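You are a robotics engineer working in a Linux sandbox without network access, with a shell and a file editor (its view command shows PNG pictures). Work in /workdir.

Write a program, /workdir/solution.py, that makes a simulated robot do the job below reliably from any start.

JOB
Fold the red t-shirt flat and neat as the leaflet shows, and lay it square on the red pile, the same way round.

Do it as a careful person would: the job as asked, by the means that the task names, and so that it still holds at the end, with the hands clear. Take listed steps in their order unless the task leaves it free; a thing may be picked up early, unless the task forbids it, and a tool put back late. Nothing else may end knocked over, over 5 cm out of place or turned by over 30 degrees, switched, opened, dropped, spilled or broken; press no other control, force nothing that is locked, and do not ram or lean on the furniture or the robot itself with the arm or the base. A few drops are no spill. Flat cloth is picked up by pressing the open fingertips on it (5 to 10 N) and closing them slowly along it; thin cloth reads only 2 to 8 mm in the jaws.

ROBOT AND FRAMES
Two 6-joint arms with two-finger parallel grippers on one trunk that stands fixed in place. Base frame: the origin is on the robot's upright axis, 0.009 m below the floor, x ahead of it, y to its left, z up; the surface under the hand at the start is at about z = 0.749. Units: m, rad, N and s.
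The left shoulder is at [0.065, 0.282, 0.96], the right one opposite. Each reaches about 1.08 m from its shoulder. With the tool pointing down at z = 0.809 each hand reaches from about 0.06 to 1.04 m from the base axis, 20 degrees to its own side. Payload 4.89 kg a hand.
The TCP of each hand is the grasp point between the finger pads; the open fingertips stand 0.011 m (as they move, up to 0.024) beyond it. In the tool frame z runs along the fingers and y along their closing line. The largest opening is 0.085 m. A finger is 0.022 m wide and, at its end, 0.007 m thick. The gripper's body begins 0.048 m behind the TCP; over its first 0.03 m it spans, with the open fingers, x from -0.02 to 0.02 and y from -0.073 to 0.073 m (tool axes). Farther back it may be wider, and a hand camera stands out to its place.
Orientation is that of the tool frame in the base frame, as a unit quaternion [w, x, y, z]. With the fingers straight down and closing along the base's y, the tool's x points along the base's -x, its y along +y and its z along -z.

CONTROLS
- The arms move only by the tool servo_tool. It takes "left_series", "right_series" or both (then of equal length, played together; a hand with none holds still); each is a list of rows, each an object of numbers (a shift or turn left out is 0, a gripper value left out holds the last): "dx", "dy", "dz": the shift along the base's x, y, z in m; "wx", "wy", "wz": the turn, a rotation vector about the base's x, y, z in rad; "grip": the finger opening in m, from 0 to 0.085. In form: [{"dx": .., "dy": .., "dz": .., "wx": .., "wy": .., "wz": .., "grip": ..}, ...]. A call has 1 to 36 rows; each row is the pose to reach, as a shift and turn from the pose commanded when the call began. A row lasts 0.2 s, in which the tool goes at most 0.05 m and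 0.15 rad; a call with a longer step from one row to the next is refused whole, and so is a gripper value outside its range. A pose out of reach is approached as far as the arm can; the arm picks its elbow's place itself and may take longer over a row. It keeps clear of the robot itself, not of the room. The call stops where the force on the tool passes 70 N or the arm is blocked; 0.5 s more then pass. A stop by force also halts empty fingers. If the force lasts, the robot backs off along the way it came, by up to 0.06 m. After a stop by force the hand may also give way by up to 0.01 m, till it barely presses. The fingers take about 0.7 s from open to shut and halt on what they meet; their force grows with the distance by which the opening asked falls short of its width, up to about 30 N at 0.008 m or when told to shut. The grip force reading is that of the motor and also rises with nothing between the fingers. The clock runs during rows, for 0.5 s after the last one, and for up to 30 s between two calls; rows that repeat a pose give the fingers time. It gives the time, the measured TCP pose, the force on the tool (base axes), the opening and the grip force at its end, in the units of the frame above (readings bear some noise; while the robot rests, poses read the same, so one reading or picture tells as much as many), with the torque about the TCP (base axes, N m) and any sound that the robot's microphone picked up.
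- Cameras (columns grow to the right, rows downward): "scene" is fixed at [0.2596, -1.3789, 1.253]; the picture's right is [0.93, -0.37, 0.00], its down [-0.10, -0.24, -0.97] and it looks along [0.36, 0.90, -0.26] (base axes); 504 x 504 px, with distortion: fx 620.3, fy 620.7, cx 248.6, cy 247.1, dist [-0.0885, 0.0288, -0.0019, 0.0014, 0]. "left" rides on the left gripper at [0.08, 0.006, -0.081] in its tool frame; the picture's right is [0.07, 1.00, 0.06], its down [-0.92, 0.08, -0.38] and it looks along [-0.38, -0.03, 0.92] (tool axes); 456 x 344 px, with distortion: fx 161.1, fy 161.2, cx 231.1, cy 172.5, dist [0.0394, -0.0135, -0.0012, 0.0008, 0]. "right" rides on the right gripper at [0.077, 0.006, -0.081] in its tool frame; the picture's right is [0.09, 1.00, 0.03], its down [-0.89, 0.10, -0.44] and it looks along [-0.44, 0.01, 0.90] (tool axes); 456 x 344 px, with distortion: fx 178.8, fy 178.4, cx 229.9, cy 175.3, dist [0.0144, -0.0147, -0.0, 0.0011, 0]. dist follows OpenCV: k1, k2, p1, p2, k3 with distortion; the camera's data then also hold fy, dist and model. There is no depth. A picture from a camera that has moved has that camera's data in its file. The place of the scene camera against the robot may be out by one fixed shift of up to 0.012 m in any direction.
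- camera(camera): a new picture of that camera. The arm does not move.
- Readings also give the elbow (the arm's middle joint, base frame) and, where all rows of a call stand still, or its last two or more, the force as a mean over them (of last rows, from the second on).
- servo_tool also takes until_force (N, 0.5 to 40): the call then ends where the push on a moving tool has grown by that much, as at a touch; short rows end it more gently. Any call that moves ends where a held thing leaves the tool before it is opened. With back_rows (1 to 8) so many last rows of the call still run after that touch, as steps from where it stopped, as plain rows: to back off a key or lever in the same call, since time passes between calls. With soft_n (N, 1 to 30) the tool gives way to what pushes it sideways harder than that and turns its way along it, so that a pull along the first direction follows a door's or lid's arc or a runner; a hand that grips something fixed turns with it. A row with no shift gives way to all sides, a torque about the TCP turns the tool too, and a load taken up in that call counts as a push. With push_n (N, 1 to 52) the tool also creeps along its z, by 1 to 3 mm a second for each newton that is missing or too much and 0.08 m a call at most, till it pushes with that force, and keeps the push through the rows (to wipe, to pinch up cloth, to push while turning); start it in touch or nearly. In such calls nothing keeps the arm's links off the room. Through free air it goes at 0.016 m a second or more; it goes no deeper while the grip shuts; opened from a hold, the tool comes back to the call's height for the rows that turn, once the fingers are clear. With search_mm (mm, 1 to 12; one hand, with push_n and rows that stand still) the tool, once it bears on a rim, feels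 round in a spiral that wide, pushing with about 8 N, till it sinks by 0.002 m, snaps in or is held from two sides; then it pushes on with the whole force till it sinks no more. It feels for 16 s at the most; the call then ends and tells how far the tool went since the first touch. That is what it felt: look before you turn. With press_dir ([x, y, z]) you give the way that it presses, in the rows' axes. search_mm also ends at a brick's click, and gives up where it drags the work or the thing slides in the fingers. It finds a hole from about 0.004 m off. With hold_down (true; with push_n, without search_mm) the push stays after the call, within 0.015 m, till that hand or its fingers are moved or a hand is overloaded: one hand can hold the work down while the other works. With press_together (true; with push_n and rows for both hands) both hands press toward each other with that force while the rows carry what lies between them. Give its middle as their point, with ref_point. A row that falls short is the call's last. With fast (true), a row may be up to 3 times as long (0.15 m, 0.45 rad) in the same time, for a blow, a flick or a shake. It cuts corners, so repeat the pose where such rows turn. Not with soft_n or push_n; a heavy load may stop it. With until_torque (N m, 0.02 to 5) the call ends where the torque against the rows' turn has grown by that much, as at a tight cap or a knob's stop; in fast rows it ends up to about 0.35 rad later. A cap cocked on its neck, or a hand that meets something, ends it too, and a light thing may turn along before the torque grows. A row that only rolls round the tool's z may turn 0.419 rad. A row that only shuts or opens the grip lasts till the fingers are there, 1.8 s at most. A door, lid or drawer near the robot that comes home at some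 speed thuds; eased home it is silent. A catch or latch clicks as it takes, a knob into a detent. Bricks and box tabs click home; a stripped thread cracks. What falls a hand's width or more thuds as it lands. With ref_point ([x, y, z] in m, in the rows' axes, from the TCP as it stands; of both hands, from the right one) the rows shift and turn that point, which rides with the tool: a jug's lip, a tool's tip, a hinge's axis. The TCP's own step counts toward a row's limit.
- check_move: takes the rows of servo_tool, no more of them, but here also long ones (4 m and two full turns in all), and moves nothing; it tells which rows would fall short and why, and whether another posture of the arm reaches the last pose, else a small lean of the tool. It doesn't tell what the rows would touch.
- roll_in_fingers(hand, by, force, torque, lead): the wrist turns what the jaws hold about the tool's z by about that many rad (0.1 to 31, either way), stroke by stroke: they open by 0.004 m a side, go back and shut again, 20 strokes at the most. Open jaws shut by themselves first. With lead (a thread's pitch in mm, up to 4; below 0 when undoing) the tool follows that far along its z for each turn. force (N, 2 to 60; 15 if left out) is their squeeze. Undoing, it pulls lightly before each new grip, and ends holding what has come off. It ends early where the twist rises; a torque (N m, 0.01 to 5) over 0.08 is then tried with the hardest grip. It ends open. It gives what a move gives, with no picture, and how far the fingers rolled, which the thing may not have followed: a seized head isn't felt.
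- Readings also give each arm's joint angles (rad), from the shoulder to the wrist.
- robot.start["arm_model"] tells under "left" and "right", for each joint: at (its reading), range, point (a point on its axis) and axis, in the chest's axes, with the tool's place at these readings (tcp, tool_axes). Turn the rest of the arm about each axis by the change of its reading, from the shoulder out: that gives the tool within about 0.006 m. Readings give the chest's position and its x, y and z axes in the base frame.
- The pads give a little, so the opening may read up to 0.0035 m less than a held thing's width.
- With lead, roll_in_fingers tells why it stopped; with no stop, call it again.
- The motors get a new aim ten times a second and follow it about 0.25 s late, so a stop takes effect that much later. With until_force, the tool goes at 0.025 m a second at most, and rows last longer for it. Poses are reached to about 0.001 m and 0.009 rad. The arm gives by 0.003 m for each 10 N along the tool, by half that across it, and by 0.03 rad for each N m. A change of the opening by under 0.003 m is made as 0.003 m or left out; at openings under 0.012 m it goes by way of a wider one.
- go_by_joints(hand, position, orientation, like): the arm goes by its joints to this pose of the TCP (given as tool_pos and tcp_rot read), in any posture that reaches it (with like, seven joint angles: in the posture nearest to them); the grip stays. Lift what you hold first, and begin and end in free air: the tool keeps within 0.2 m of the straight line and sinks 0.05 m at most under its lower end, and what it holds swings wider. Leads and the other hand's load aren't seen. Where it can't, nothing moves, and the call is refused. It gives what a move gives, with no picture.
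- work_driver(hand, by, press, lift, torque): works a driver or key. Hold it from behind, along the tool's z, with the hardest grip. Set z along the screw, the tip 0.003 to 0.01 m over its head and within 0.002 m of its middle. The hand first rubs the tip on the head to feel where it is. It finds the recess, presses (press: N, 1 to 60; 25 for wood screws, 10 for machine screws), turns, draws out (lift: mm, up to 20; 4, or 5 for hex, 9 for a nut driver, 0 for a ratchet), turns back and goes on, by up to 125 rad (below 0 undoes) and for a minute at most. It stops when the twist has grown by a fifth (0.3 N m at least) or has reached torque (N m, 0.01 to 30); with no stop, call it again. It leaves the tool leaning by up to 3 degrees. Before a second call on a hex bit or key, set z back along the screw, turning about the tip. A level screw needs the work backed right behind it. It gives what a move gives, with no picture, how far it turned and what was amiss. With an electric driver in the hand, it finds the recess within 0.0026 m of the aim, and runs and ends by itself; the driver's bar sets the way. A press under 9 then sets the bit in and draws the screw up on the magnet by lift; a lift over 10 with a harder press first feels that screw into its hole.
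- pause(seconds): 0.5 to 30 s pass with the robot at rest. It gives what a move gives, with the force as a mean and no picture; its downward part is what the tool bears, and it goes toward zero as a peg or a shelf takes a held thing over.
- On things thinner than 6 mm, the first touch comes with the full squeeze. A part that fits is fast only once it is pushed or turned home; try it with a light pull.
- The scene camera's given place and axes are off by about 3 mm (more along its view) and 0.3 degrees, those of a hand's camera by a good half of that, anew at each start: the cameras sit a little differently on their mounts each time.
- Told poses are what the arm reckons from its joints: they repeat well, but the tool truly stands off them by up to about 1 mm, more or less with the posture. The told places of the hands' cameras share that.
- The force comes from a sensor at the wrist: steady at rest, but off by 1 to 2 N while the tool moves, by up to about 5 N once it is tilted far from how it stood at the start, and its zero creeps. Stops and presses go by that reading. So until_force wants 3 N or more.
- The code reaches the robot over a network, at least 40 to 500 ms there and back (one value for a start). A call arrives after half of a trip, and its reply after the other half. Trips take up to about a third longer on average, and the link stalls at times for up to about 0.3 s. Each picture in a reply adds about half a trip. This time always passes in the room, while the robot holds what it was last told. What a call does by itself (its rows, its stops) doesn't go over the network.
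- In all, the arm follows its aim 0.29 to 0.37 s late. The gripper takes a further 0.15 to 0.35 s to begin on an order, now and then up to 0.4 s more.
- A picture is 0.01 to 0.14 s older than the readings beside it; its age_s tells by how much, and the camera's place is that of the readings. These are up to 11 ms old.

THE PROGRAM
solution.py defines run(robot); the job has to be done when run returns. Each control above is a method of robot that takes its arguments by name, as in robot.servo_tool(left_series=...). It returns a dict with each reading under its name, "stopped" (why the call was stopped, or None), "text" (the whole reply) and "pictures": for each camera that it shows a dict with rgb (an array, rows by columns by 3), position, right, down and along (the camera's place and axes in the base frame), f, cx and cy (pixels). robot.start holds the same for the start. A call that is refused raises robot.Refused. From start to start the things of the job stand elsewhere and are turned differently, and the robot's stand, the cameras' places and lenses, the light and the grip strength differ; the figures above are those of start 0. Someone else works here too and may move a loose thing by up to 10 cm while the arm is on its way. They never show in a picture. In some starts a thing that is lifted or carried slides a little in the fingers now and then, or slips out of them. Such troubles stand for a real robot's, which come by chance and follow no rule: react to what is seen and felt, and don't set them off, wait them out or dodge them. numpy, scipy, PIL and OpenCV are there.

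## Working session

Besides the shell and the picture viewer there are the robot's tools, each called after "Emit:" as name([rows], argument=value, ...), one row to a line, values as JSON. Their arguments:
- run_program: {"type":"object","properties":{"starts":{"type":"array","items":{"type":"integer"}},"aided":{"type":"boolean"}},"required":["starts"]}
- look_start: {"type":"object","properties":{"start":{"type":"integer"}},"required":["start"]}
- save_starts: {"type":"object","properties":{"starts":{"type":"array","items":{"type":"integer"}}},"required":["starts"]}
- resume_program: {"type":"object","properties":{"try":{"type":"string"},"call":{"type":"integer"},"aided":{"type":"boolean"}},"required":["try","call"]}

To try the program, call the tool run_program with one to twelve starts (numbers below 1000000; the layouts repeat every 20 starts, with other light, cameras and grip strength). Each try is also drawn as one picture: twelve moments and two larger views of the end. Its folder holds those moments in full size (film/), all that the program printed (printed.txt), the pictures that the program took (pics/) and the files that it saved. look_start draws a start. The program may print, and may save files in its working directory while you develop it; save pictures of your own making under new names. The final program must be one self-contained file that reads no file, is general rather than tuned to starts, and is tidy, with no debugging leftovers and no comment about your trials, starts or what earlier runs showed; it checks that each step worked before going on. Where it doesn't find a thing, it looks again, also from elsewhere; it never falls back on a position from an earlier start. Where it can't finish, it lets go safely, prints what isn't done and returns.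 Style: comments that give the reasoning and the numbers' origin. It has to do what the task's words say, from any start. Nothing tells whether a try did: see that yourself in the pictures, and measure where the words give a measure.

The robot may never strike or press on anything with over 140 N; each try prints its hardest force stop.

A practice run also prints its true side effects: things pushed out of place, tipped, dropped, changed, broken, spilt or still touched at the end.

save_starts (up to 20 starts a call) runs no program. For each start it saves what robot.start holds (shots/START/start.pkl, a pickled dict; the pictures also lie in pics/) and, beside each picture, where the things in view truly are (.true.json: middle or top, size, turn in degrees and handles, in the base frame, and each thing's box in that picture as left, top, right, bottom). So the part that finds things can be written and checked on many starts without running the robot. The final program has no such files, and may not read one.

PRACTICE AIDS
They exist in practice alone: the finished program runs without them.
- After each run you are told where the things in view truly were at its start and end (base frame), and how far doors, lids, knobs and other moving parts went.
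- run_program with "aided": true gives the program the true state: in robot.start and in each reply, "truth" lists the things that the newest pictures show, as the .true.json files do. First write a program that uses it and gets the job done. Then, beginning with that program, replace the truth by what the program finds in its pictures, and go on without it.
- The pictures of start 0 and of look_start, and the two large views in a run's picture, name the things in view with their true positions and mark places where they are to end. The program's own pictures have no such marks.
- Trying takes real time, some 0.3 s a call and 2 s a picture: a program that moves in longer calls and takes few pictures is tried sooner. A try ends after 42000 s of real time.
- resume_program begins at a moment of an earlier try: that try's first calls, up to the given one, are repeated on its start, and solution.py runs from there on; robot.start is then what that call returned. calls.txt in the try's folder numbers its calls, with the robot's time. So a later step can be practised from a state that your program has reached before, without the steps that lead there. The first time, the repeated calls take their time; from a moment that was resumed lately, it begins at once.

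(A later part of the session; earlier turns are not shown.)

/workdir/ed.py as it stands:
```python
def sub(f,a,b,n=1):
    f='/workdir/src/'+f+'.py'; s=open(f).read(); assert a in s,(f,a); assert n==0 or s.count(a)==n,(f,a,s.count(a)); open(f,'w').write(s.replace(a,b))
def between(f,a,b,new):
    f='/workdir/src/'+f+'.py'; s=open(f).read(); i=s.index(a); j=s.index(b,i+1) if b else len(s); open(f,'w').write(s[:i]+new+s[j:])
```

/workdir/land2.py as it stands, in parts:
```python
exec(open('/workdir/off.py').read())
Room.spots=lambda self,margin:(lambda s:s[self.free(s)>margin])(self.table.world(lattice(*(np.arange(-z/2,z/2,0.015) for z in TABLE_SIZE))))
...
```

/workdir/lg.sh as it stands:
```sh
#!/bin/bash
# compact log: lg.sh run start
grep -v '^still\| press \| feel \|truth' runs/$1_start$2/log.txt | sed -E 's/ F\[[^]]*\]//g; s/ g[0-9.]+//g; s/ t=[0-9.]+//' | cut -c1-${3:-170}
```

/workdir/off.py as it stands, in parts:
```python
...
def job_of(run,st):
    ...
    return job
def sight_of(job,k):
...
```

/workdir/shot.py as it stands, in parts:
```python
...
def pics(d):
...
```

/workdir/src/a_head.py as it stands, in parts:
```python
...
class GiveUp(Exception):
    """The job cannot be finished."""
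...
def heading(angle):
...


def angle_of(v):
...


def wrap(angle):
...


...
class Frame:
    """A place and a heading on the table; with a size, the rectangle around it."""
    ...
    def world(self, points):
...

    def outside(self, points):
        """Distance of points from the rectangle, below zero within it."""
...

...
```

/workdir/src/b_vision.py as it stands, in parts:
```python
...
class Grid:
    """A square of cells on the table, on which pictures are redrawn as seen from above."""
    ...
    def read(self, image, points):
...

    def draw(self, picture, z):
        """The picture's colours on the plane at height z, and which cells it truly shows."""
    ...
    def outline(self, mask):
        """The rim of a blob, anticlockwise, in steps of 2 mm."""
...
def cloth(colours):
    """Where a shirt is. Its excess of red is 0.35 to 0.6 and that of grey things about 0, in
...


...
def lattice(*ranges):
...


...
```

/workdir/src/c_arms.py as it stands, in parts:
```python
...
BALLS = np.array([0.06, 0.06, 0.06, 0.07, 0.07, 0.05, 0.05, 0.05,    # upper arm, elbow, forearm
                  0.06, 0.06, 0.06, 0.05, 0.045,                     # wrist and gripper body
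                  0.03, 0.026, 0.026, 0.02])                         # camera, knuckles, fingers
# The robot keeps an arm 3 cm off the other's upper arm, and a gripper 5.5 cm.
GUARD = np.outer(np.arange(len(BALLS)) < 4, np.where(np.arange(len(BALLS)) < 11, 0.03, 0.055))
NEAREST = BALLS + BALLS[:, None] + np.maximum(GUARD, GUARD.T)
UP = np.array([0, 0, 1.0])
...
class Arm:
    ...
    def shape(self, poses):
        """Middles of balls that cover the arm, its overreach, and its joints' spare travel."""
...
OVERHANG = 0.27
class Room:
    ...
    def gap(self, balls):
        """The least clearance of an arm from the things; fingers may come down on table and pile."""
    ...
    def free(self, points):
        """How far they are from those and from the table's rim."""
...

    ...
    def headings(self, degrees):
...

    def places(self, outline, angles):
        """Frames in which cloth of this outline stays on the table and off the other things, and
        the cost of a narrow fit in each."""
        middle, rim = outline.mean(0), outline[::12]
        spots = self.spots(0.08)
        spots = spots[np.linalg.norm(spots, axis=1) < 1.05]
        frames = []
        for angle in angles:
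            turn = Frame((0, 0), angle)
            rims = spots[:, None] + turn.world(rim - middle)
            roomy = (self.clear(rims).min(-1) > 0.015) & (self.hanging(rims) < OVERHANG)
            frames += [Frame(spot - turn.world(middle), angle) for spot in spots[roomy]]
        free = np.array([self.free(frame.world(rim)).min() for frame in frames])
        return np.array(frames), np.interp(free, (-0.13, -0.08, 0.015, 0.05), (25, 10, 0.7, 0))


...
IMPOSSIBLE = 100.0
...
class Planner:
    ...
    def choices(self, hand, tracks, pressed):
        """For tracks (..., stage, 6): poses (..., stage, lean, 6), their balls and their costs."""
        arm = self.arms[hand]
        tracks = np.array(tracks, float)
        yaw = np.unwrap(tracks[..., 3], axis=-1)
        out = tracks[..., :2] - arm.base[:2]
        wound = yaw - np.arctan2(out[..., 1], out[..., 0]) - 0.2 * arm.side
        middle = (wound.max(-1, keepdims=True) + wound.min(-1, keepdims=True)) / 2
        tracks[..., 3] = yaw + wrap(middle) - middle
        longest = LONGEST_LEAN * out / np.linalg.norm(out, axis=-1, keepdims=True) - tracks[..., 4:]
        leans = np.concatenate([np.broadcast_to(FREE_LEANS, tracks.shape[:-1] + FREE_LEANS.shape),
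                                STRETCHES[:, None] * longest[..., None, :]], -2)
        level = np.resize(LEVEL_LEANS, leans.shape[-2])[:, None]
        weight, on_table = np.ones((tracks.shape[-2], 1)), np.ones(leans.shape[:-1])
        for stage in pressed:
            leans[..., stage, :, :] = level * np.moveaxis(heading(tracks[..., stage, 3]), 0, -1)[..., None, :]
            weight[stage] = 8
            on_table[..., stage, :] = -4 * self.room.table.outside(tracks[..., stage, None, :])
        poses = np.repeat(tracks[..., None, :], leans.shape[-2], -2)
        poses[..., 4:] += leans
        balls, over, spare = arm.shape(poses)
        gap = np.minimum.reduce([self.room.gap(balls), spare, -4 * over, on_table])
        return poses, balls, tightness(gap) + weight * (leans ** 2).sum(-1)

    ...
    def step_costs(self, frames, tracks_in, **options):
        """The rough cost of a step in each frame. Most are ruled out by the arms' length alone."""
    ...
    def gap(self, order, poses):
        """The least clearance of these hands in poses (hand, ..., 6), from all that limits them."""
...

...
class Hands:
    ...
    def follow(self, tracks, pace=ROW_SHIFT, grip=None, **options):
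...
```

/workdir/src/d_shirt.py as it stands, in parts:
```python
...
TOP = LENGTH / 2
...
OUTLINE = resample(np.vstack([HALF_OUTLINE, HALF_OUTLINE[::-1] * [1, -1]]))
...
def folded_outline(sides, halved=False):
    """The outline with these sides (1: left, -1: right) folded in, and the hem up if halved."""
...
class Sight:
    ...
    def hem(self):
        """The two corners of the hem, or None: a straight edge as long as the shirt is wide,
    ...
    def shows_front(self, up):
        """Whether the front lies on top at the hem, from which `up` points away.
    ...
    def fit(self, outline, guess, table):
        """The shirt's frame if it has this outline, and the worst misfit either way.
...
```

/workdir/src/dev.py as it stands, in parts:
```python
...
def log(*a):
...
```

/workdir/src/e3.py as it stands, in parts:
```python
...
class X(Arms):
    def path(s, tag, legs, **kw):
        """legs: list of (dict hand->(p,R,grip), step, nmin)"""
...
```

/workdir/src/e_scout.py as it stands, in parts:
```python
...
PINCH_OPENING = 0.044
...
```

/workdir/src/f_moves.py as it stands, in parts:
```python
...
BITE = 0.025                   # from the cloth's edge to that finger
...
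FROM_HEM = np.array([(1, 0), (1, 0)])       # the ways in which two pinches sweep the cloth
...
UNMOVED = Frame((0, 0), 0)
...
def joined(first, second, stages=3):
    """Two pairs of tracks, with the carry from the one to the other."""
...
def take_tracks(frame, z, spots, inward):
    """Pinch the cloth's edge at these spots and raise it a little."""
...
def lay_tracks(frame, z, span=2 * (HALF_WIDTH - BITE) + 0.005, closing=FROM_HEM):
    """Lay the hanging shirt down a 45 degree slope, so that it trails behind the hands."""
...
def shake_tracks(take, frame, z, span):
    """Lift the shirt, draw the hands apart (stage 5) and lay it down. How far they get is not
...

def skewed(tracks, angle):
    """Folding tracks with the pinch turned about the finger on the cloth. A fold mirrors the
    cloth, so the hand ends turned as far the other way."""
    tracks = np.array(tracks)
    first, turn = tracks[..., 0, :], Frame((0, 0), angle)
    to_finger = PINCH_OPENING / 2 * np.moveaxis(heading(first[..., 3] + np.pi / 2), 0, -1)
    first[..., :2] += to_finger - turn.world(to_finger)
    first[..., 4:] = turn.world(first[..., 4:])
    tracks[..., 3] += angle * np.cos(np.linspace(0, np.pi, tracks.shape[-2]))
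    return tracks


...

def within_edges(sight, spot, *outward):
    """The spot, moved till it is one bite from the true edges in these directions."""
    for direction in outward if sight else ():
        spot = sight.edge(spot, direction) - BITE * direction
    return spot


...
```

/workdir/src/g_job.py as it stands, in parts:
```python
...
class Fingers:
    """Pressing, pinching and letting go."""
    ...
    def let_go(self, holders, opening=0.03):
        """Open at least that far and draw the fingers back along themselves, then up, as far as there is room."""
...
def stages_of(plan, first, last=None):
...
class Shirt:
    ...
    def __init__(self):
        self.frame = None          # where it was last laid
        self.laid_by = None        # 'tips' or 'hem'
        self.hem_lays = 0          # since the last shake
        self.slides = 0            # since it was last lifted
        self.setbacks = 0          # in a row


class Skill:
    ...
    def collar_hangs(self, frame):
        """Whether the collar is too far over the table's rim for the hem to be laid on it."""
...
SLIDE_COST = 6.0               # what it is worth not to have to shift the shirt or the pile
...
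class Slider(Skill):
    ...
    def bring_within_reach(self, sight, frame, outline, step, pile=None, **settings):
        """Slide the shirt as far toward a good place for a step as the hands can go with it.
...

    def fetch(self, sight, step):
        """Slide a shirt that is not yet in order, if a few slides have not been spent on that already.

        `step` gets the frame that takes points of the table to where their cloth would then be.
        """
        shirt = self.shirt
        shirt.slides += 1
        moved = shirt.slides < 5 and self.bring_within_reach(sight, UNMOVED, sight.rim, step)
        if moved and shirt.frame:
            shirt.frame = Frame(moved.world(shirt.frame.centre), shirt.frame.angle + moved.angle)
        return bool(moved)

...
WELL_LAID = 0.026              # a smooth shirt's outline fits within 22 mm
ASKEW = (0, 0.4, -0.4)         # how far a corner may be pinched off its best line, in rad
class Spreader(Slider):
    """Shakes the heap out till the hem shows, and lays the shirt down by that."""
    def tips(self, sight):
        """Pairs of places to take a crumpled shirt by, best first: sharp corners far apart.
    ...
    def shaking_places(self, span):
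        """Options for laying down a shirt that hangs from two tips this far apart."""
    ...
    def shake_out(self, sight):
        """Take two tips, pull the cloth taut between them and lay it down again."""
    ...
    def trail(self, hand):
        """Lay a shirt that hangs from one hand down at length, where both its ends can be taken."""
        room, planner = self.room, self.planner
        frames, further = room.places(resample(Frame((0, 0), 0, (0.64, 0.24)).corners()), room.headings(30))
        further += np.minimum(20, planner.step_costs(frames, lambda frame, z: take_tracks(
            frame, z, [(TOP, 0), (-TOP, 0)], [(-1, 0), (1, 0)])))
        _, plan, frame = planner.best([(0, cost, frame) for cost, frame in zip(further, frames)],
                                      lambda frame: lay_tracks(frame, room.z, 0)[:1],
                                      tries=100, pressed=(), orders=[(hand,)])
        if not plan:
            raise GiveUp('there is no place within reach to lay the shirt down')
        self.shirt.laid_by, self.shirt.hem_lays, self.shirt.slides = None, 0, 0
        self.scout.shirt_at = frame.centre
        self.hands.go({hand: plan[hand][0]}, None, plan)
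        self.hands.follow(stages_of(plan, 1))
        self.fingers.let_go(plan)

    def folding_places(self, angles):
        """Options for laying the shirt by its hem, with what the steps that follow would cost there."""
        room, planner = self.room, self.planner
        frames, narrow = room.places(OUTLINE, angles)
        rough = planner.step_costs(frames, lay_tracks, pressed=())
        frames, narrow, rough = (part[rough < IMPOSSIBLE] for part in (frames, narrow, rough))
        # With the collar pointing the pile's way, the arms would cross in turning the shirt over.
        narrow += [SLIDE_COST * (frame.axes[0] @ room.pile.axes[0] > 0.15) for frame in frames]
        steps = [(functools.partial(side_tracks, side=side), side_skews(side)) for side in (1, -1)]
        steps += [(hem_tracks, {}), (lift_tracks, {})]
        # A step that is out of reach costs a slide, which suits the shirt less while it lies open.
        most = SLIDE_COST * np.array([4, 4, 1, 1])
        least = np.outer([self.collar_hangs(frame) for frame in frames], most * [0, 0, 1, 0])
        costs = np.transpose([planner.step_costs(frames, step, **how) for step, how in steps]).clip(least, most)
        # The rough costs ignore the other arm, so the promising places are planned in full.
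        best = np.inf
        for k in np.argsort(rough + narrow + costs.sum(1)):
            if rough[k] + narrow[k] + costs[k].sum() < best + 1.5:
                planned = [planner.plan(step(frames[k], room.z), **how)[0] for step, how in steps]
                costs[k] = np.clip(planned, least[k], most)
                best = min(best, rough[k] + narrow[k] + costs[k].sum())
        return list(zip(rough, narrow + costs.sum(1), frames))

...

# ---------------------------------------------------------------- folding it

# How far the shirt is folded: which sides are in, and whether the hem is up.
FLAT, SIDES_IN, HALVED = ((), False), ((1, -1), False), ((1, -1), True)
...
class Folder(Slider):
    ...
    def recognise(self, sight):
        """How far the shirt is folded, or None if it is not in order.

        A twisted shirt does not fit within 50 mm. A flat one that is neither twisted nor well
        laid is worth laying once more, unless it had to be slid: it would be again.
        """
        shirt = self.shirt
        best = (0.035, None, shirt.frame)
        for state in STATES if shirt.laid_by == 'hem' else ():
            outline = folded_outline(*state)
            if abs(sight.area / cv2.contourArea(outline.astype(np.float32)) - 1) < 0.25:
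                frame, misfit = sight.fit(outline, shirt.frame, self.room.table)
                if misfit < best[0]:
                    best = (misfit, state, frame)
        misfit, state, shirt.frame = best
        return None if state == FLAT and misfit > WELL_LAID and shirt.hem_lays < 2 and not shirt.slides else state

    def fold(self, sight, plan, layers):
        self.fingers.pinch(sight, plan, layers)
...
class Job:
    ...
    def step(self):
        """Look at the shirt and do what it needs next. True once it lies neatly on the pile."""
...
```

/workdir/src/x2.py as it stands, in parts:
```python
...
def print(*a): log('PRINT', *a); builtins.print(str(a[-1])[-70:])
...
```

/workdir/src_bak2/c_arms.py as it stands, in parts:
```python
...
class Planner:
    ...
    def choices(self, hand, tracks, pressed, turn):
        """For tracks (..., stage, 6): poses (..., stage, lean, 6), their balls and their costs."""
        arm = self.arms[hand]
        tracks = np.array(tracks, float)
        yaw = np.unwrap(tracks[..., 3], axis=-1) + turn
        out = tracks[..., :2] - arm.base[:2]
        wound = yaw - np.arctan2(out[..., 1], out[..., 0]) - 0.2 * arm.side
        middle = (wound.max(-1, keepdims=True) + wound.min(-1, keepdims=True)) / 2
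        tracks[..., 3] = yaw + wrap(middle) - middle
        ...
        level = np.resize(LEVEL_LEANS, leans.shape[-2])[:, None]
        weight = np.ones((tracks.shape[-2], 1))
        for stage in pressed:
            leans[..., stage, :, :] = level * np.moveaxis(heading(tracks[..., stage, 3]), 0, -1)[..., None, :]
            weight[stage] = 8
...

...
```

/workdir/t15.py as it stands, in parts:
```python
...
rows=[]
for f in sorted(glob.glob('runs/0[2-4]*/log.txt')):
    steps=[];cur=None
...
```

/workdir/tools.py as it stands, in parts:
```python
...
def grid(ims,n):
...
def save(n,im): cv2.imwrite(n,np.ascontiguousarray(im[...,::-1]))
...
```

```bash
cd /workdir && cat > t1_.py <<'EOF'
from ed import *
sub('c_arms', """# The robot keeps an arm 3 cm off the other's upper arm, and a gripper 5.5 cm.
GUARD = np.outer(np.arange(len(BALLS)) < 4, np.where(np.arange(len(BALLS)) < 11, 0.03, 0.055))
""", """# The robot keeps an arm 3 cm off the other's upper arm and 2 cm off its forearm, and a gripper
# 5.5 cm off the upper arm.
GUARD = np.zeros((len(BALLS), len(BALLS)))
GUARD[:4, :11], GUARD[5:8, :11], GUARD[:4, 11:] = 0.03, 0.02, 0.055
""")
sub('c_arms', """    def places(self, outline, angles):
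        \"\"\"Frames in which cloth of this outline stays on the table and off the other things, and
        the cost of a narrow fit in each.\"\"\"
        middle, rim = outline.mean(0), outline[::12]
        spots = self.spots(0.08)
        spots = spots[np.linalg.norm(spots, axis=1) < 1.05]
""", """    def places(self, outline, angles, spots=None):
        \"\"\"Frames in which cloth of this outline stays on the table and off the other things, and
        the cost of a narrow fit in each. Its middle is tried on the given spots, or everywhere.\"\"\"
        middle, rim = outline.mean(0), outline[::12]
        spots = self.spots(0.08) if spots is None else spots
        spots = spots[np.linalg.norm(spots, axis=1) < 1.05]
""")
sub('c_arms', """        weight, on_table = np.ones((tracks.shape[-2], 1)), np.ones(leans.shape[:-1])
""", """        weight = np.ones((tracks.shape[-2], 1))
""")
sub('c_arms', """            on_table[..., stage, :] = -4 * self.room.table.outside(tracks[..., stage, None, :])
        poses = np.repeat(tracks[..., None, :], leans.shape[-2], -2)
        poses[..., 4:] += leans
""", """        # Beyond the table's rim there is nothing to press on, and cloth that is let go there falls.
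        on_table = np.where(tracks[..., 2] < self.room.z + 0.017, -4 * self.room.table.outside(tracks), 1)[..., None]
        poses = np.repeat(tracks[..., None, :], leans.shape[-2], -2)
        poses[..., 4:] += leans
""")
sub('c_arms', "gap = np.minimum.reduce([self.room.gap(balls), spare, -4 * over, on_table])", "gap = np.minimum.reduce([self.room.gap(balls), spare, -4 * over]).clip(max=on_table)")

between('f_moves','def skewed(tracks, angle):','def within_edges', '''def skewed(tracks, angle, mirrored=True):
    """Tracks with the pinch turned about the finger on the cloth. A fold mirrors the cloth, so
    that the hand ends turned as far the other way."""
    tracks = np.array(tracks)
    first, turn = tracks[..., 0, :], Frame((0, 0), angle)
    to_finger = PINCH_OPENING / 2 * np.moveaxis(heading(first[..., 3] + np.pi / 2), 0, -1)
    first[..., :2] += to_finger - turn.world(to_finger)
    first[..., 4:] = turn.world(first[..., 4:])
    tracks[..., 3] += angle * np.cos(np.linspace(0, np.pi * mirrored, tracks.shape[-2]))
    return tracks


# How pinches may be turned, so that an arm can lean out to reach: a corner of the hem all the
# way round from one of its edges to the other.
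HEM_SKEWS = dict(turns=np.outer((-1, 1), (0, 0.7, 1.15, 1.6)), turning=functools.partial(skewed, mirrored=False))


def side_skews(side):
    return dict(turns=[side * np.linspace(-0.8, 1.6, 7), np.linspace(-0.8, 0.8, 7)], turning=skewed)


''')
between('g_job','    def folding_places(self, angles):','''

# ---------------------------------------------------------------- folding it''','''    def folding_places(self, angles, spots=None):
        """Options for laying the shirt by its hem, with what the steps that follow would cost there."""
        room, planner = self.room, self.planner
        frames, narrow = room.places(OUTLINE, angles, spots)
        rough = planner.step_costs(frames, lay_tracks, pressed=())
        frames, narrow, rough = (part[rough < IMPOSSIBLE] for part in (frames, narrow, rough))
        # With the collar pointing the pile's way, the arms would cross in turning the shirt over.
        narrow += [SLIDE_COST * (frame.axes[0] @ room.pile.axes[0] > 0.15) for frame in frames]
        steps = [(functools.partial(side_tracks, side=side), side_skews(side)) for side in (1, -1)]
        steps += [(hem_tracks, {}), (lift_tracks, {})]
        # A step that is out of reach costs a slide, which suits the shirt less while it lies open.
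        most = SLIDE_COST * np.array([4, 4, 1, 1])
        least = np.outer([self.collar_hangs(frame) for frame in frames], most * [0, 0, 1, 0])
        costs = np.transpose([planner.step_costs(frames, step, **how) for step, how in steps]).clip(least, most)
        # The rough costs ignore the other arm, so the promising places are planned in full.
        best = np.inf
        for k in np.argsort(rough + narrow + costs.sum(1)):
            if rough[k] + narrow[k] + costs[k].sum() < best + 1.5:
                rough[k] = planner.plan(lay_tracks(frames[k], room.z), pressed=())[0]
                planned = [planner.plan(step(frames[k], room.z), **how)[0] for step, how in steps]
                costs[k] = np.clip(planned, least[k], most)
                best = min(best, rough[k] + narrow[k] + costs[k].sum())
        return list(zip(rough, narrow + costs.sum(1), frames))

    def places_around(self, frame):
        """Options between those of the coarse search. In a tight corner a centimetre can save a slide."""
        shifts = lattice(*[np.linspace(-0.06, 0.06, 11)] * 2).reshape(-1, 2)
        return self.folding_places(frame.angle + np.radians(np.arange(-10, 11, 5)), frame.world(OUTLINE.mean(0) + shifts))

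    def lay_by_hem(self, sight, hem):
        """Take the hem's corners, let the shirt hang and lay it face down."""
        planner, z = self.planner, self.room.z
        lying = Frame(hem.mean(0), angle_of(hem[1] - hem[0]) + np.pi / 2)
        up, left = lying.axes
        spots = np.array([within_edges(sight, corner + BITE * (up - side * left), side * left, -up)
                          for corner, side in zip(hem, (1, -1))])
        way = -1 if sight.shows_front(up) else 1

        def tracks(frame, moved=UNMOVED):
            return joined(take_tracks(moved, z, spots, FROM_HEM @ lying.axes),
                          lay_tracks(frame, z, closing=way * FROM_HEM)[::way], 2)

        def choose(options):
            return planner.best([(rough, further + 1 - way * up @ frame.axes[0], frame)
                                 for rough, further, frame in options], tracks, **HEM_SKEWS)

        angles, places = self.room.headings(15), []
        handy = way * up @ heading(angles) > -0.3
        for some in (angles[handy], angles[~handy]):
            found = self.folding_places(some)
            places += found
            cost, plan, frame = choose(found)
            if plan and cost > 3 * SLIDE_COST:
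                cost, plan, frame = min((cost, plan, frame), choose(self.places_around(frame)), key=lambda best: best[0])
            if plan:
                self.shirt.hem_lays += 1
                self.lift(sight, plan, 2, frame, 'hem')
                self.hands.follow(stages_of(plan, 5))
                self.fingers.let_go(plan)
                return
        # A shirt that happens to lie flat and face down can be folded where it is.
        frame, misfit = sight.fit(OUTLINE, Frame(lying.world((TOP, 0)), lying.angle), self.room.table)
        if way > 0 and misfit < WELL_LAID:
            self.shirt.frame, self.shirt.laid_by = frame, 'hem'
            return
        frame = planner.best(places, lambda frame: lay_tracks(frame, z), pressed=())[2]
        if not frame:
            raise GiveUp('too little of the table is within reach to spread the shirt')
        if not self.fetch(sight, lambda moved, z: tracks(frame, moved), **HEM_SKEWS):
            self.shake_out(sight)
''')
sub('g_job','def fetch(self, sight, step):','def fetch(self, sight, step, **settings):')
sub('g_job','self.bring_within_reach(sight, UNMOVED, sight.rim, step)','self.bring_within_reach(sight, UNMOVED, sight.rim, step, **settings)')
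sub('g_job','''            outline = folded_outline(*state)
            if abs(sight.area / cv2.contourArea(outline.astype(np.float32)) - 1) < 0.25:
''','''            outline = folded_outline(*state)
            if 0.8 - OVERHANG < sight.area / cv2.contourArea(outline.astype(np.float32)) < 1.25:
''')
sub('g_job','''        misfit, state, shirt.frame = best
''','''        misfit, state, shirt.frame = best
        if misfit < WELL_LAID:
            shirt.hem_lays = 0
''')
sub('g_job',"self.hem_lays = 0          # since the last shake","self.hem_lays = 0          # since it was last shaken or lay smooth")
EOF
python3 t1_.py
cat > dec.py <<'EOF'
"""dec.py SRC globs: lay_by_hem decisions on saved sights"""
import sys,re,time
exec(open('/workdir/off.py').read().replace('/src/','/'+sys.argv[1]+'/'))
class Stop(Exception): pass
def lift(self,sight,plan,layers,frame,by):
    h=sight.hem(); a=angle_of(h[1]-h[0]) if h is not None else 0
    raise Stop(by,frame.centre,round(np.degrees(frame.angle))%360,'free',round(float(self.room.free(frame.world(OUTLINE)).min()),3),'skew',[round(np.degrees(wrap(2*(t[0,3]-a))/2)) for t in plan.values()],'lean',[round(np.degrees(np.linalg.norm(t[0,4:]))) for t in plan.values()])
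Spreader.lift=lift
def slide(self,sight,plan,*a): raise Stop('slide',[(t[-1]-t[0])[[0,1,3]] for t in plan.values()])
Fingers.slide=slide
def pinch(self,*a): raise Stop('one hand')
Fingers.pinch=pinch
for g in sys.argv[2:]:
  for d in sorted(glob.glob(g)):
    run,st=d.split('/')[1].split('_start')
    for k in re.findall(r'^sight (\d+).*\n(?:fit.*\n)*>> lay_by_hem',open(d+'/log.txt').read(),re.M):
        job=job_of(run,st); s=sight_of(job,int(k)); t=time.time()
        if s.hem() is None: print(st,k,'no hem'); continue
        try: job.spreader.lay_by_hem(s,s.hem()); print(st,k,'stays')
        except (Stop,GiveUp) as e: print(st,k,*e.args,round(time.time()-t),'s',flush=True)
EOF
export OMP_NUM_THREADS=1; (timeout 570 python3 dec.py src 'runs/048*' > /tmp/l1 2>&1 & timeout 570 python3 dec.py src_bak8 'runs/048*' > /tmp/l2 2>&1; wait); cat /tmp/l1; echo; cat /tmp/l2
```

```text
620 40 hem [0.639 0.086] 172 free 0.02 skew [0, 0] lean [4, 4] 99 s
622 40 hem [0.544 0.003] 209 free 0.025 skew [0, 0] lean [4, 4] 85 s
623 40 hem [0.612 0.049] 181 free -0.006 skew [0, 0] lean [4, 4] 66 s
624 40 hem [0.542 0.092] 140 free 0.023 skew [0, 0] lean [4, 4] 140 s
624 55 hem [0.543 0.06 ] 184 free 0.054 skew [0, 0] lean [4, 4] 123 s

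620 40 hem [0.616 0.022] 186 free -0.006 skew [0, 0] lean [4, 4] 87 s
622 40 hem [0.544 0.003] 209 free 0.025 skew [0, 0] lean [4, 4] 74 s
623 40 hem [0.612 0.049] 181 free -0.006 skew [0, 0] lean [4, 4] 66 s
624 40 hem [0.542 0.092] 140 free 0.023 skew [0, 0] lean [4, 4] 132 s
624 55 hem [0.543 0.06 ] 184 free 0.054 skew [0, 0] lean [4, 4] 113 s
625 41 hem [0.619 0.021] 177 free -0.006 skew [0, 0] lean [4, 4] 57 s
```

```bash
cd /workdir && export OMP_NUM_THREADS=1; (timeout 570 python3 dec.py src 'runs/048_start627' 'runs/042_start207' 'runs/041_start607' 'runs/041_start419' > /tmp/l1 2>&1 & timeout 570 python3 dec.py src 'runs/048_start638' 'runs/042_start?15' 'runs/040_start201' 'runs/040_start38' > /tmp/l2 2>&1; wait); cat /tmp/l1; echo; cat /tmp/l2
```

```text
627 40 no hem
627 54 no hem
627 69 hem [ 0.72  -0.105] 146 free -0.081 skew [0, -88] lean [4, 4] 58 s
627 116 hem [ 0.773 -0.067] 121 free -0.064 skew [0, 0] lean [4, 4] 35 s
627 132 hem [ 0.791 -0.124] 246 free 0.004 skew [88, 0] lean [24, 16] 12 s
627 144 slide [array([ 0.186,  0.052, -1.257]), array([-0.153,  0.066, -1.257])] 28 s
627 157 hem [ 0.791 -0.124] 246 free 0.004 skew [0, 0] lean [4, 4] 12 s
627 188 hem [ 0.759 -0.059] 136 free -0.081 skew [-40, 0] lean [4, 4] 65 s
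207 40 hem [ 0.797 -0.102] 125 free -0.073 skew [0, 0] lean [32, 24] 42 s
207 73 hem [ 0.8  -0.19] 250 free -0.011 skew [0, 0] lean [4, 9] 12 s
207 88 slide [array([-0.118, -0.074,  0.838]), array([ 0.103, -0.012,  0.838])] 25 s
207 112 stays
607 40 hem [ 0.675 -0.219] 150 free -0.094 skew [0, 0] lean [4, 4] 20 s
419 40 hem [0.834 0.055] 174 free -0.108 skew [0, 0] lean [4, 4] 45 s

638 82 slide [array([ 0.055, -0.047,  0.   ]), array([ 0.055, -0.047,  0.   ])] 16 s
638 94 hem [ 0.723 -0.042] 123 free -0.095 skew [0, 0] lean [4, 4] 16 s
638 109 hem [ 0.723 -0.042] 123 free -0.095 skew [-40, -88] lean [9, 32] 25 s
638 169 slide [array([ 0.044, -0.053,  0.   ]), array([ 0.044, -0.053,  0.   ])] 88 s
638 182 hem [ 0.75  -0.033] 118 free -0.083 skew [0, 0] lean [4, 4] 22 s
638 199 slide [array([ 0.192,  0.047, -1.047]), array([-0.006,  0.024, -1.047])] 28 s
638 210 slide [array([ 0.191,  0.047, -1.047]), array([-0.007,  0.023, -1.047])] 26 s
638 220 hem [ 0.723 -0.042] 123 free -0.095 skew [0, 0] lean [4, 4] 15 s
415 40 hem [0.706 0.038] 129 free -0.095 skew [0, 0] lean [4, 9] 44 s
415 113 hem [0.75  0.082] 224 free -0.114 skew [0, 0] lean [4, 4] 7 s
615 40 hem [0.752 0.051] 124 free -0.077 skew [0, 0] lean [4, 4] 23 s
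615 56 hem [0.752 0.051] 124 free -0.077 skew [-40, -88] lean [4, 32] 29 s
615 128 hem [0.704 0.022] 124 free -0.089 skew [0, 0] lean [4, 9] 42 s
201 63 hem [ 0.767 -0.21 ] 88 free 0.006 skew [0, 0] lean [4, 9] 77 s
```

```bash
cd /workdir && cat > /tmp/a.py <<'EOF'
exec(open('/workdir/off.py').read())
ims=[]
for run,st in (('048',627),('048',638),('042',207),('042',615),('041',607),('048',632),('048',620),('048',621)):
    job=job_of(run,st); k=int(os.path.basename(sorted(glob.glob(job.dir+'/pk/*.sight'))[st==621])[:3]); s=sight_of(job,k); g=Grid(s.centre,.2,.001); pl=job.scout.planner; z=job.room.z
    im=g.draw(job.pics[0],job.room.z+.004)[0].astype('u1'); px=lambda q:np.rint((q-g.origin)/g.cell).astype('i4')
    cv2.polylines(im,[px(s.rim)],True,(0,255,0))
    for rank,(spots,inward) in enumerate(job.spreader.tips(s)[:2]):
        take=take_tracks(UNMOVED,z,spots,inward); c=pl.plan(take,turns=ASKEW)[0]
        span, line = max(np.linalg.norm(spots[0] - spots[1]) - 0.02, 0.33), angle_of(spots[0] - spots[1])
        P=job.spreader.shaking_places(span)
        options = [(rough, further + 0.5 * abs(wrap(frame.angle + order * np.pi / 2 - line)), (frame, order)) for rough, further, frame in P for order in (1, -1)]
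        c2, plan, option = pl.best(options, lambda option: shake_tracks(take[::option[1]], option[0], z, span), turns=ASKEW) if c<100 else (0,0,0)
        print(st,rank,spots.ravel(),round(c,1),len(P),round(c2,1),option and (option[0].centre,round(np.degrees(option[0].angle))))
        cv2.polylines(im,[px(spots)],False,[(255,255,255),(0,0,255)][rank])
    os.system(f"./lg.sh {run} {st} | grep -m4 'pinch\|shake_out l\|lift'")
    ims.append(np.ascontiguousarray(im.transpose(1,0,2)[::-1,::-1]))
tools.save('v/a.png',tools.grid(ims,4))
EOF
python3 -u /tmp/a.py 2>&1 | grep -v Warn
```

```text
  os.system(f"./lg.sh {run} {st} | grep -m4 'pinch\|shake_out l\|lift'")
627 0 [ 0.94   0.03   0.929 -0.159] 0.5 137 15.0 (array([ 0.797, -0.117]), 186)
627 1 [ 0.94   0.03   0.852 -0.12 ] 0.5 137 15.3 (array([ 0.797, -0.117]), 186)
#30 [333 +3.6] pinch l:[0.937 0.032 0.776] w0.004 r:[0.93 -0.161 0.777] w0.0032 
#31 [505 +3.8] lift l:[0.436 -0.068 1.287] w0.0043 r:[0.548 -0.367 1.287] w0.0023 
#32 [573 +1.5] shake_out l:[0.436 -0.068 1.288] w0.0043 r:[0.547 -0.365 1.287] w0.0023 row 3 (left hand): the force on the tool changed by as much as w
#33 [756 +5.1] shake_out l:[0.928 0.106 0.788] w0.004 r:[1.022 -0.176 0.786] w0.0023 
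638 0 [ 0.939  0.028  0.857 -0.116] 0.5 54 46.0 (array([ 0.782, -0.012]), 178)
638 1 [ 0.939  0.028  0.86  -0.121] 0.5 54 45.7 (array([ 0.782, -0.012]), 178)
#30 [308 +3.0] pinch l:[0.937 0.03 0.775] w0.0049 r:[0.855 -0.115 0.778] w0.0046 
#31 [633 +8.0] lift l:[0.357 -0.035 1.287] w0.0049 r:[0.514 -0.325 1.288] w0.0032 
#32 [733 +2.7] shake_out l:[0.342 -0.004 1.288] w0.0049 r:[0.532 -0.356 1.289] w0.0032 row 10 (right hand): the force on the tool changed by as much as
#33 [909 +4.8] shake_out l:[0.815 0.237 0.786] w0.0049 r:[0.977 -0.101 0.786] w0.0028 
207 0 [ 0.948 -0.042  0.866 -0.191] 1.4 133 12.6 (array([ 0.848, -0.179]), 185)
207 1 [ 0.948 -0.042  0.861 -0.181] 1.4 133 12.7 (array([ 0.848, -0.179]), 185)
#30 [294 +3.1] pinch l:[0.933 -0.037 0.778] w0.0046 r:[0.866 -0.192 0.78] w0.0042 
#31 [429 +3.0] lift l:[0.53 -0.044 1.288] w0.0042 r:[0.56 -0.371 1.29] w0.0034 
#32 [542 +3.3] shake_out l:[0.525 0.008 1.291] w0.0042 r:[0.566 -0.422 1.291] w0.0034 row 13 (left hand): the force on the tool changed by as much as 
#33 [714 +4.8] shake_out l:[1.031 0.052 0.782] w0.0042 r:[1.07 -0.363 0.786] w0.0034 
615 0 [ 0.936  0.111  0.879 -0.053] 0.1 40 24.0 (array([0.738, 0.099]), 134)
615 1 [ 0.983  0.046  0.879 -0.053] 3.5 40 27.6 (array([0.738, 0.099]), 134)
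#30 [259 +2.8] pinch l:[0.937 0.112 0.775] w0.004 r:[0.878 -0.055 0.778] w0.0056 
#31 [449 +5.2] lift l:[0.643 0.432 1.286] w0.004 r:[0.407 0.2 1.286] w0.0031 
#32 [565 +4.0] shake_out l:[0.69 0.478 1.29] w0.004 r:[0.362 0.15 1.288] w0.0031 row 17 (left hand): the force on the tool changed by as much as 
#33 [722 +5.2] shake_out l:[1.036 0.1 0.782] w0.004 r:[0.732 -0.215 0.786] w0.0031 
607 0 [ 0.883 -0.114  0.797 -0.266] 0.8 283 9.9 (array([ 0.764, -0.252]), 200)
607 1 [ 0.883 -0.114  0.795 -0.262] 0.8 283 10.0 (array([ 0.764, -0.252]), 200)
#30 [281 +2.9] pinch l:[0.877 -0.114 0.763] w0.004 r:[0.793 -0.263 0.766] w0.0032 
#31 [521 +6.9] lift l:[0.418 -0.2 1.274] w0.004 r:[0.535 -0.509 1.276] w0.0032 
#32 [652 +4.2] shake_out l:[0.396 -0.13 1.278] w0.004 r:[0.56 -0.579 1.277] w0.0036 row 18 (left hand): the force on the tool changed by as much as 
#33 [798 +4.7] shake_out l:[0.893 0.041 0.774] w0.004 r:[1.038 -0.39 0.774] w0.0028 
632 0 [ 0.718 -0.094  0.572  0.03 ] 0.0 1861 3.8 (array([ 0.6  , -0.061]), 219)
632 1 [ 0.572  0.03   0.638 -0.136] 0.0 1861 3.9 (array([ 0.6  , -0.061]), 219)
#40 [415 +3.1] pinch l:[0.571 0.019 0.758] w0.0045 r:[0.651 -0.146 0.757] w0.0027 
#41 [555 +3.6] lift l:[0.261 -0.124 1.273] w0.004 r:[0.469 -0.379 1.272] w0.0027 
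#42 [690 +4.1] shake_out l:[0.222 -0.078 1.273] w0.0045 r:[0.511 -0.429 1.273] w0.0032 row 16 (right hand): the force on the tool changed by as much as
#43 [872 +5.0] shake_out l:[0.638 0.248 0.77] w0.004 r:[0.906 -0.09 0.77] w0.0027 
620 0 [ 0.679 -0.014  0.657  0.161] 0.0 1613 2.9 (array([0.701, 0.153]), 186)
620 1 [0.757 0.002 0.657 0.161] 0.0 1613 3.1 (array([0.701, 0.153]), 186)
#30 [365 +3.0] pinch l:[0.656 0.162 0.778] w0.0045 r:[0.68 -0.016 0.777] w0.0028 
#31 [497 +3.2] lift l:[0.385 0.285 1.291] w0.0045 r:[0.418 -0.045 1.291] w0.0028 
#32 [619 +3.9] shake_out l:[0.376 0.348 1.294] w0.0045 r:[0.426 -0.109 1.292] w0.0031 row 16 (right hand): the force on the tool changed by as much as
#33 [777 +4.6] shake_out l:[0.9 0.392 0.788] w0.0045 r:[0.936 -0.043 0.788] w0.0028 
621 0 [ 0.807 -0.34   0.747 -0.18 ] 2.4 220 100.0 None
621 1 [ 0.807 -0.34   0.664 -0.218] 0.1 220 100.0 None
#41 [748 +2.8] pinch l:[0.742 -0.174 0.773] w0.0029 r:[0.81 -0.342 0.775] w0.004 
#42 [907 +3.8] lift l:[0.956 -0.048 1.273] w0.0025 r:[0.952 -0.388 1.283] w0.0036 
#43 [1050 +4.1] shake_out l:[0.962 0.022 1.277] w0.0025 r:[0.951 -0.45 1.282] w0.0036 row 17 (right hand): the force on the tool changed by as much as
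#44 [1219 +5.0] shake_out l:[0.448 0.012 0.785] w0.0025 r:[0.449 -0.423 0.785] w0.0036 
```

View /workdir/v/a.png

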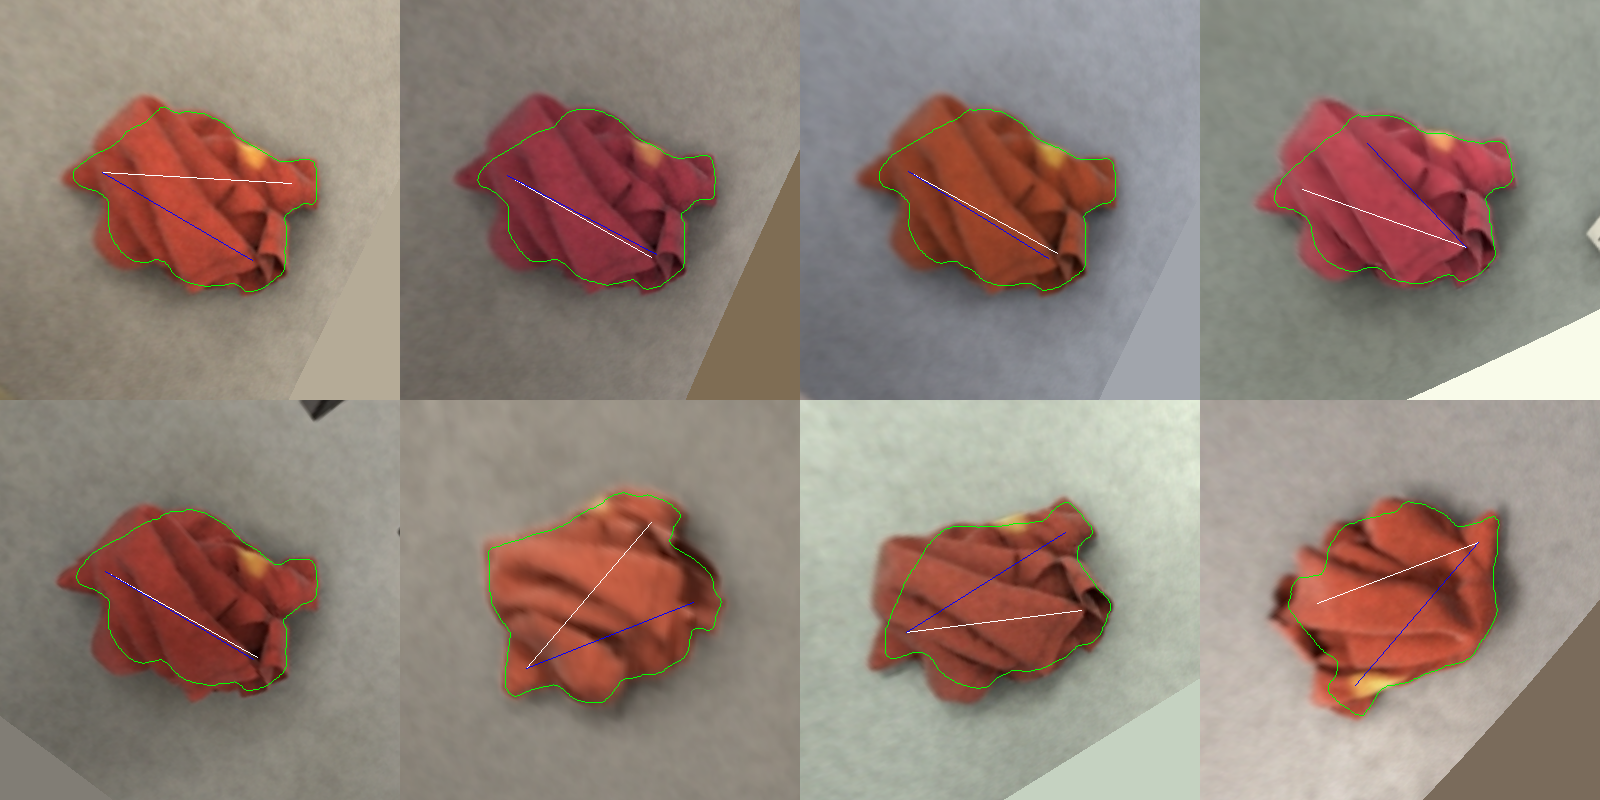

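```bash
cd /workdir && ls && wc -l src/*.py && cat build.sh && cat src/x2.py && cat src/dev.py
```

```text
__pycache__
build.sh
cal.py
cfg.py
cfg_lib.py
cfg_toe.py
chain.py
dec.py
derive.py
dry.py
e.py
ed.py
edges.py
endnum.py
ends.py
ends2.py
endview.py
env.py
far.txt
groups.pkl
hemc.py
hems0.pkl
hems1.pkl
land.py
land2.py
lg.sh
mk
mkroom.py
mock.py
mockall.sh
mvs.py
off.py
pics
probes.py
prof.py
queue.txt
rooms.pkl
rooms_old.pkl
roomview.py
runs
sheet.py
shot.py
shots
sights.py
solution.py
src
src_bak1
src_bak2
src_bak3
src_bak4
src_bak5
src_bak6
src_bak7
src_bak8
stands.py
start0
t1.py
t10.py
t11.py
t12.py
t13.py
t14.py
t15.py
t16.py
t1_.py
t2.py
t3.py
t4.py
t5.py
t6.py
t7.py
t8.py
t9.py
t_col.py
t_far.py
t_feas.py
t_fit.py
t_p2.py
t_pile.py
t_rooms.py
t_see.py
t_steps.py
t_survey.py
t_tips.py
tools.py
truth_end.txt
truths.pkl
v
    85 src/a_head.py
   250 src/b_vision.py
    66 src/base0.py
   584 src/c_arms.py
   153 src/d_shirt.py
    46 src/dev.py
    11 src/e1.py
    11 src/e2.py
    81 src/e3.py
     8 src/e4.py
   177 src/e_scout.py
   169 src/f_moves.py
   716 src/g_job.py
    16 src/x1.py
    52 src/x2.py
    18 src/x3.py
    40 src/x4.py
    32 src/x5.py
    22 src/x6.py
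    38 src/x7.py
  2575 total
#!/bin/bash
cd /workdir/src; cat a_head.py b_vision.py c_arms.py d_shirt.py e_scout.py f_moves.py g_job.py "$@" > ../solution.py; python3 -m py_compile ../solution.py

def _trace(name):
    cls = next(c for c in (Slider, Spreader, Folder, Stacker, Job) if name in vars(c)); f = getattr(cls, name)
    def g(self, *a, **k):
        log(f'>> {name} cpu={time.process_time():.0f}')
        r = f(self, *a, **k)
        if name == 'bring_within_reach' and r: log('slide', a[1].centre, np.degrees(a[1].angle).round(), r.centre, np.degrees(r.angle).round())
        return r
    setattr(cls, name, g)
for _n in ('shake_out','hang_from_one_hand','fetch','lay_by_hem','bring_within_reach','fold_side','fold_hem','put_on_pile','put_down','trail','take_off_pile','push_home'): _trace(_n)
_fit = Sight.fit
def _f(self, outline, *a):
    frame, misfit = _fit(self, outline, *a); log('fit', np.ptp(outline, axis=0), round(misfit, 3), frame.centre, round(np.degrees(frame.angle), 1)); return frame, misfit
Sight.fit = _f
_tp = Stacker.transfer_plan
def _t(self, sight):
    plan = _tp(self, sight); P = np.array(list(plan.values())); inw = P[::-1, :, :2] - P[:, :, :2]; inw /= np.linalg.norm(inw, axis=-1, keepdims=True)
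    log('toe', round(self.planner.plan(self.transfer_tracks(self.shirt.frame, self.room.z, sight))[0], 1), np.degrees(dot(P[..., 4:], inw)).round().astype(int).tolist()); return plan
Stacker.transfer_plan = _t
_sight = Scout.sight_shirt
def _s(self):
    r = self.hands.robot
    s = _sight(self)
    if s: pickle.dump((self.room.z, s.rim, s.pizza, r.truth), open(f'pk/{r.n:03d}.sight', 'wb')); log('sight', r.n, s.centre, round(s.area, 4))
    self.count = getattr(self, 'count', 0) + 1
    if time.time() - r.t0 > LIMIT or self.count > 26: raise GiveUp('time')
    return s
Scout.sight_shirt = _s
def print(*a): log('PRINT', *a); builtins.print(str(a[-1])[-70:])
LIMIT = 5400
_pd = Job.put_down
def _p(self):
    self.fails = getattr(self, 'fails', 0) + 1
    for h in (*HANDS, 'scene'): self.hands.robot.camera(camera=h)
    if self.fails == 14: raise GiveUp('fails')
    return _pd(self)
Job.put_down = _p
_mp = Scout.measure_pile
def _m(self, *a):
    _mp(self, *a); r = self.room; f = lambda F: (F.centre, F.angle)
    log('pile', self.hands.robot.n, r.pile.centre, round(np.degrees(r.pile.angle), 1), r.pile.size, round(r.pile_height, 4), [(t['centre'], t['yaw'] + 90) for t in self.hands.robot.all if t['name'].startswith('folded')])
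    if not os.path.exists('room.pkl'): pickle.dump(dict(z=r.z, table=f(r.table), leaflet=f(r.leaflet), pile=f(r.pile), pile_height=r.pile_height, heap=(self.shirt_at, 0)), open('room.pkl', 'wb'))
Scout.measure_pile = _m
_rest = Job.rest
def _r(job):
    if job.room.pile_height > 0.075:
        job.hands.robot.camera(camera='scene')
        mvs(job, job.room.pile.centre, job.room.z + job.room.pile_height - FOLDED_HEIGHT, 'end')
    return _rest(job)
Job.rest = _r
_run = run
def run(robot): _run(Spy(robot))

# ---------------- development only
import os, time, pickle, builtins
_LOG = open('log.txt', 'w')
def log(*a):
    with np.printoptions(precision=3, suppress=True, linewidth=200):
        builtins.print(*a, file=_LOG, flush=True)
try: START = int(os.getcwd().split('start')[-1].split('_')[0])
except ValueError: START = 0
class Spy:
    def __init__(s, robot):
        s.r = robot; s.start = robot.start; s.Refused = robot.Refused; s.n = 0; s.t0 = time.time(); s.truth = None; s.all = []; s.t = 0
    def camera(s, camera):
        r = s.r.camera(camera=camera); s.n += 1
        s.all = r.get('truth', [])
        for t in s.all:
            if t['name'] == 'red t-shirt' and t != s.truth:
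                new = s.truth is None or t['own_corners'] != s.truth['own_corners']
                s.truth = t
                if new: log(f'#{s.n}   truth', t['own_corners'], t['neck'], t['top_z'], t['lies_open'])
        return r
    def servo_tool(s, **k):
        import sys
        f = sys._getframe(1); names = []
        while f and len(names) < 2:
            if f.f_code.co_name not in ('play', 'follow'): names.append(f.f_code.co_name)
            f = f.f_back
        r = s.r.servo_tool(**k); s.n += 1
        if names[0] != 'go' or r['stopped']:
            log(f"#{s.n} [{time.time()-s.t0:.0f} t={r['time']} +{r['time']-s.t:.1f}] {names[0]}", *[f"{h[0]}:{np.round(r[h+'_tool_pos'],3).tolist()} F{r[h+'_ft_force']} w{r[h+'_width']} g{r[h+'_finger_force']}".replace(', ', ' ') for h in HANDS if h+'_series' in k], (r['stopped'] or '')[11:75])
        s.t = r['time']
        return r
    def __getattr__(s, name):
        s.n += 1
        return getattr(s.r, name)
_pic = Hands.picture
def _picture(self, hand):
    p = _pic(self, hand)
    os.makedirs('pk', exist_ok=True); pickle.dump(p, open(f'pk/{self.robot.n:03d}_{hand}.pkl', 'wb'))
    return p
Hands.picture = _picture
def mvs(job, centre, z, name, hand='right'):
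    h = job.hands; pics = []
    for d in ((0, 0), (0.1, 0.02), (0.02, 0.11), (-0.11, 0.03), (-0.02, -0.11)):
        pics.append(h.look(centre - [0.03, 0], z - job.room.z + 0.26, centre + d, [hand]))
    pickle.dump((pics, centre, z, h.robot.all), open(name + '.mvs', 'wb'))
```

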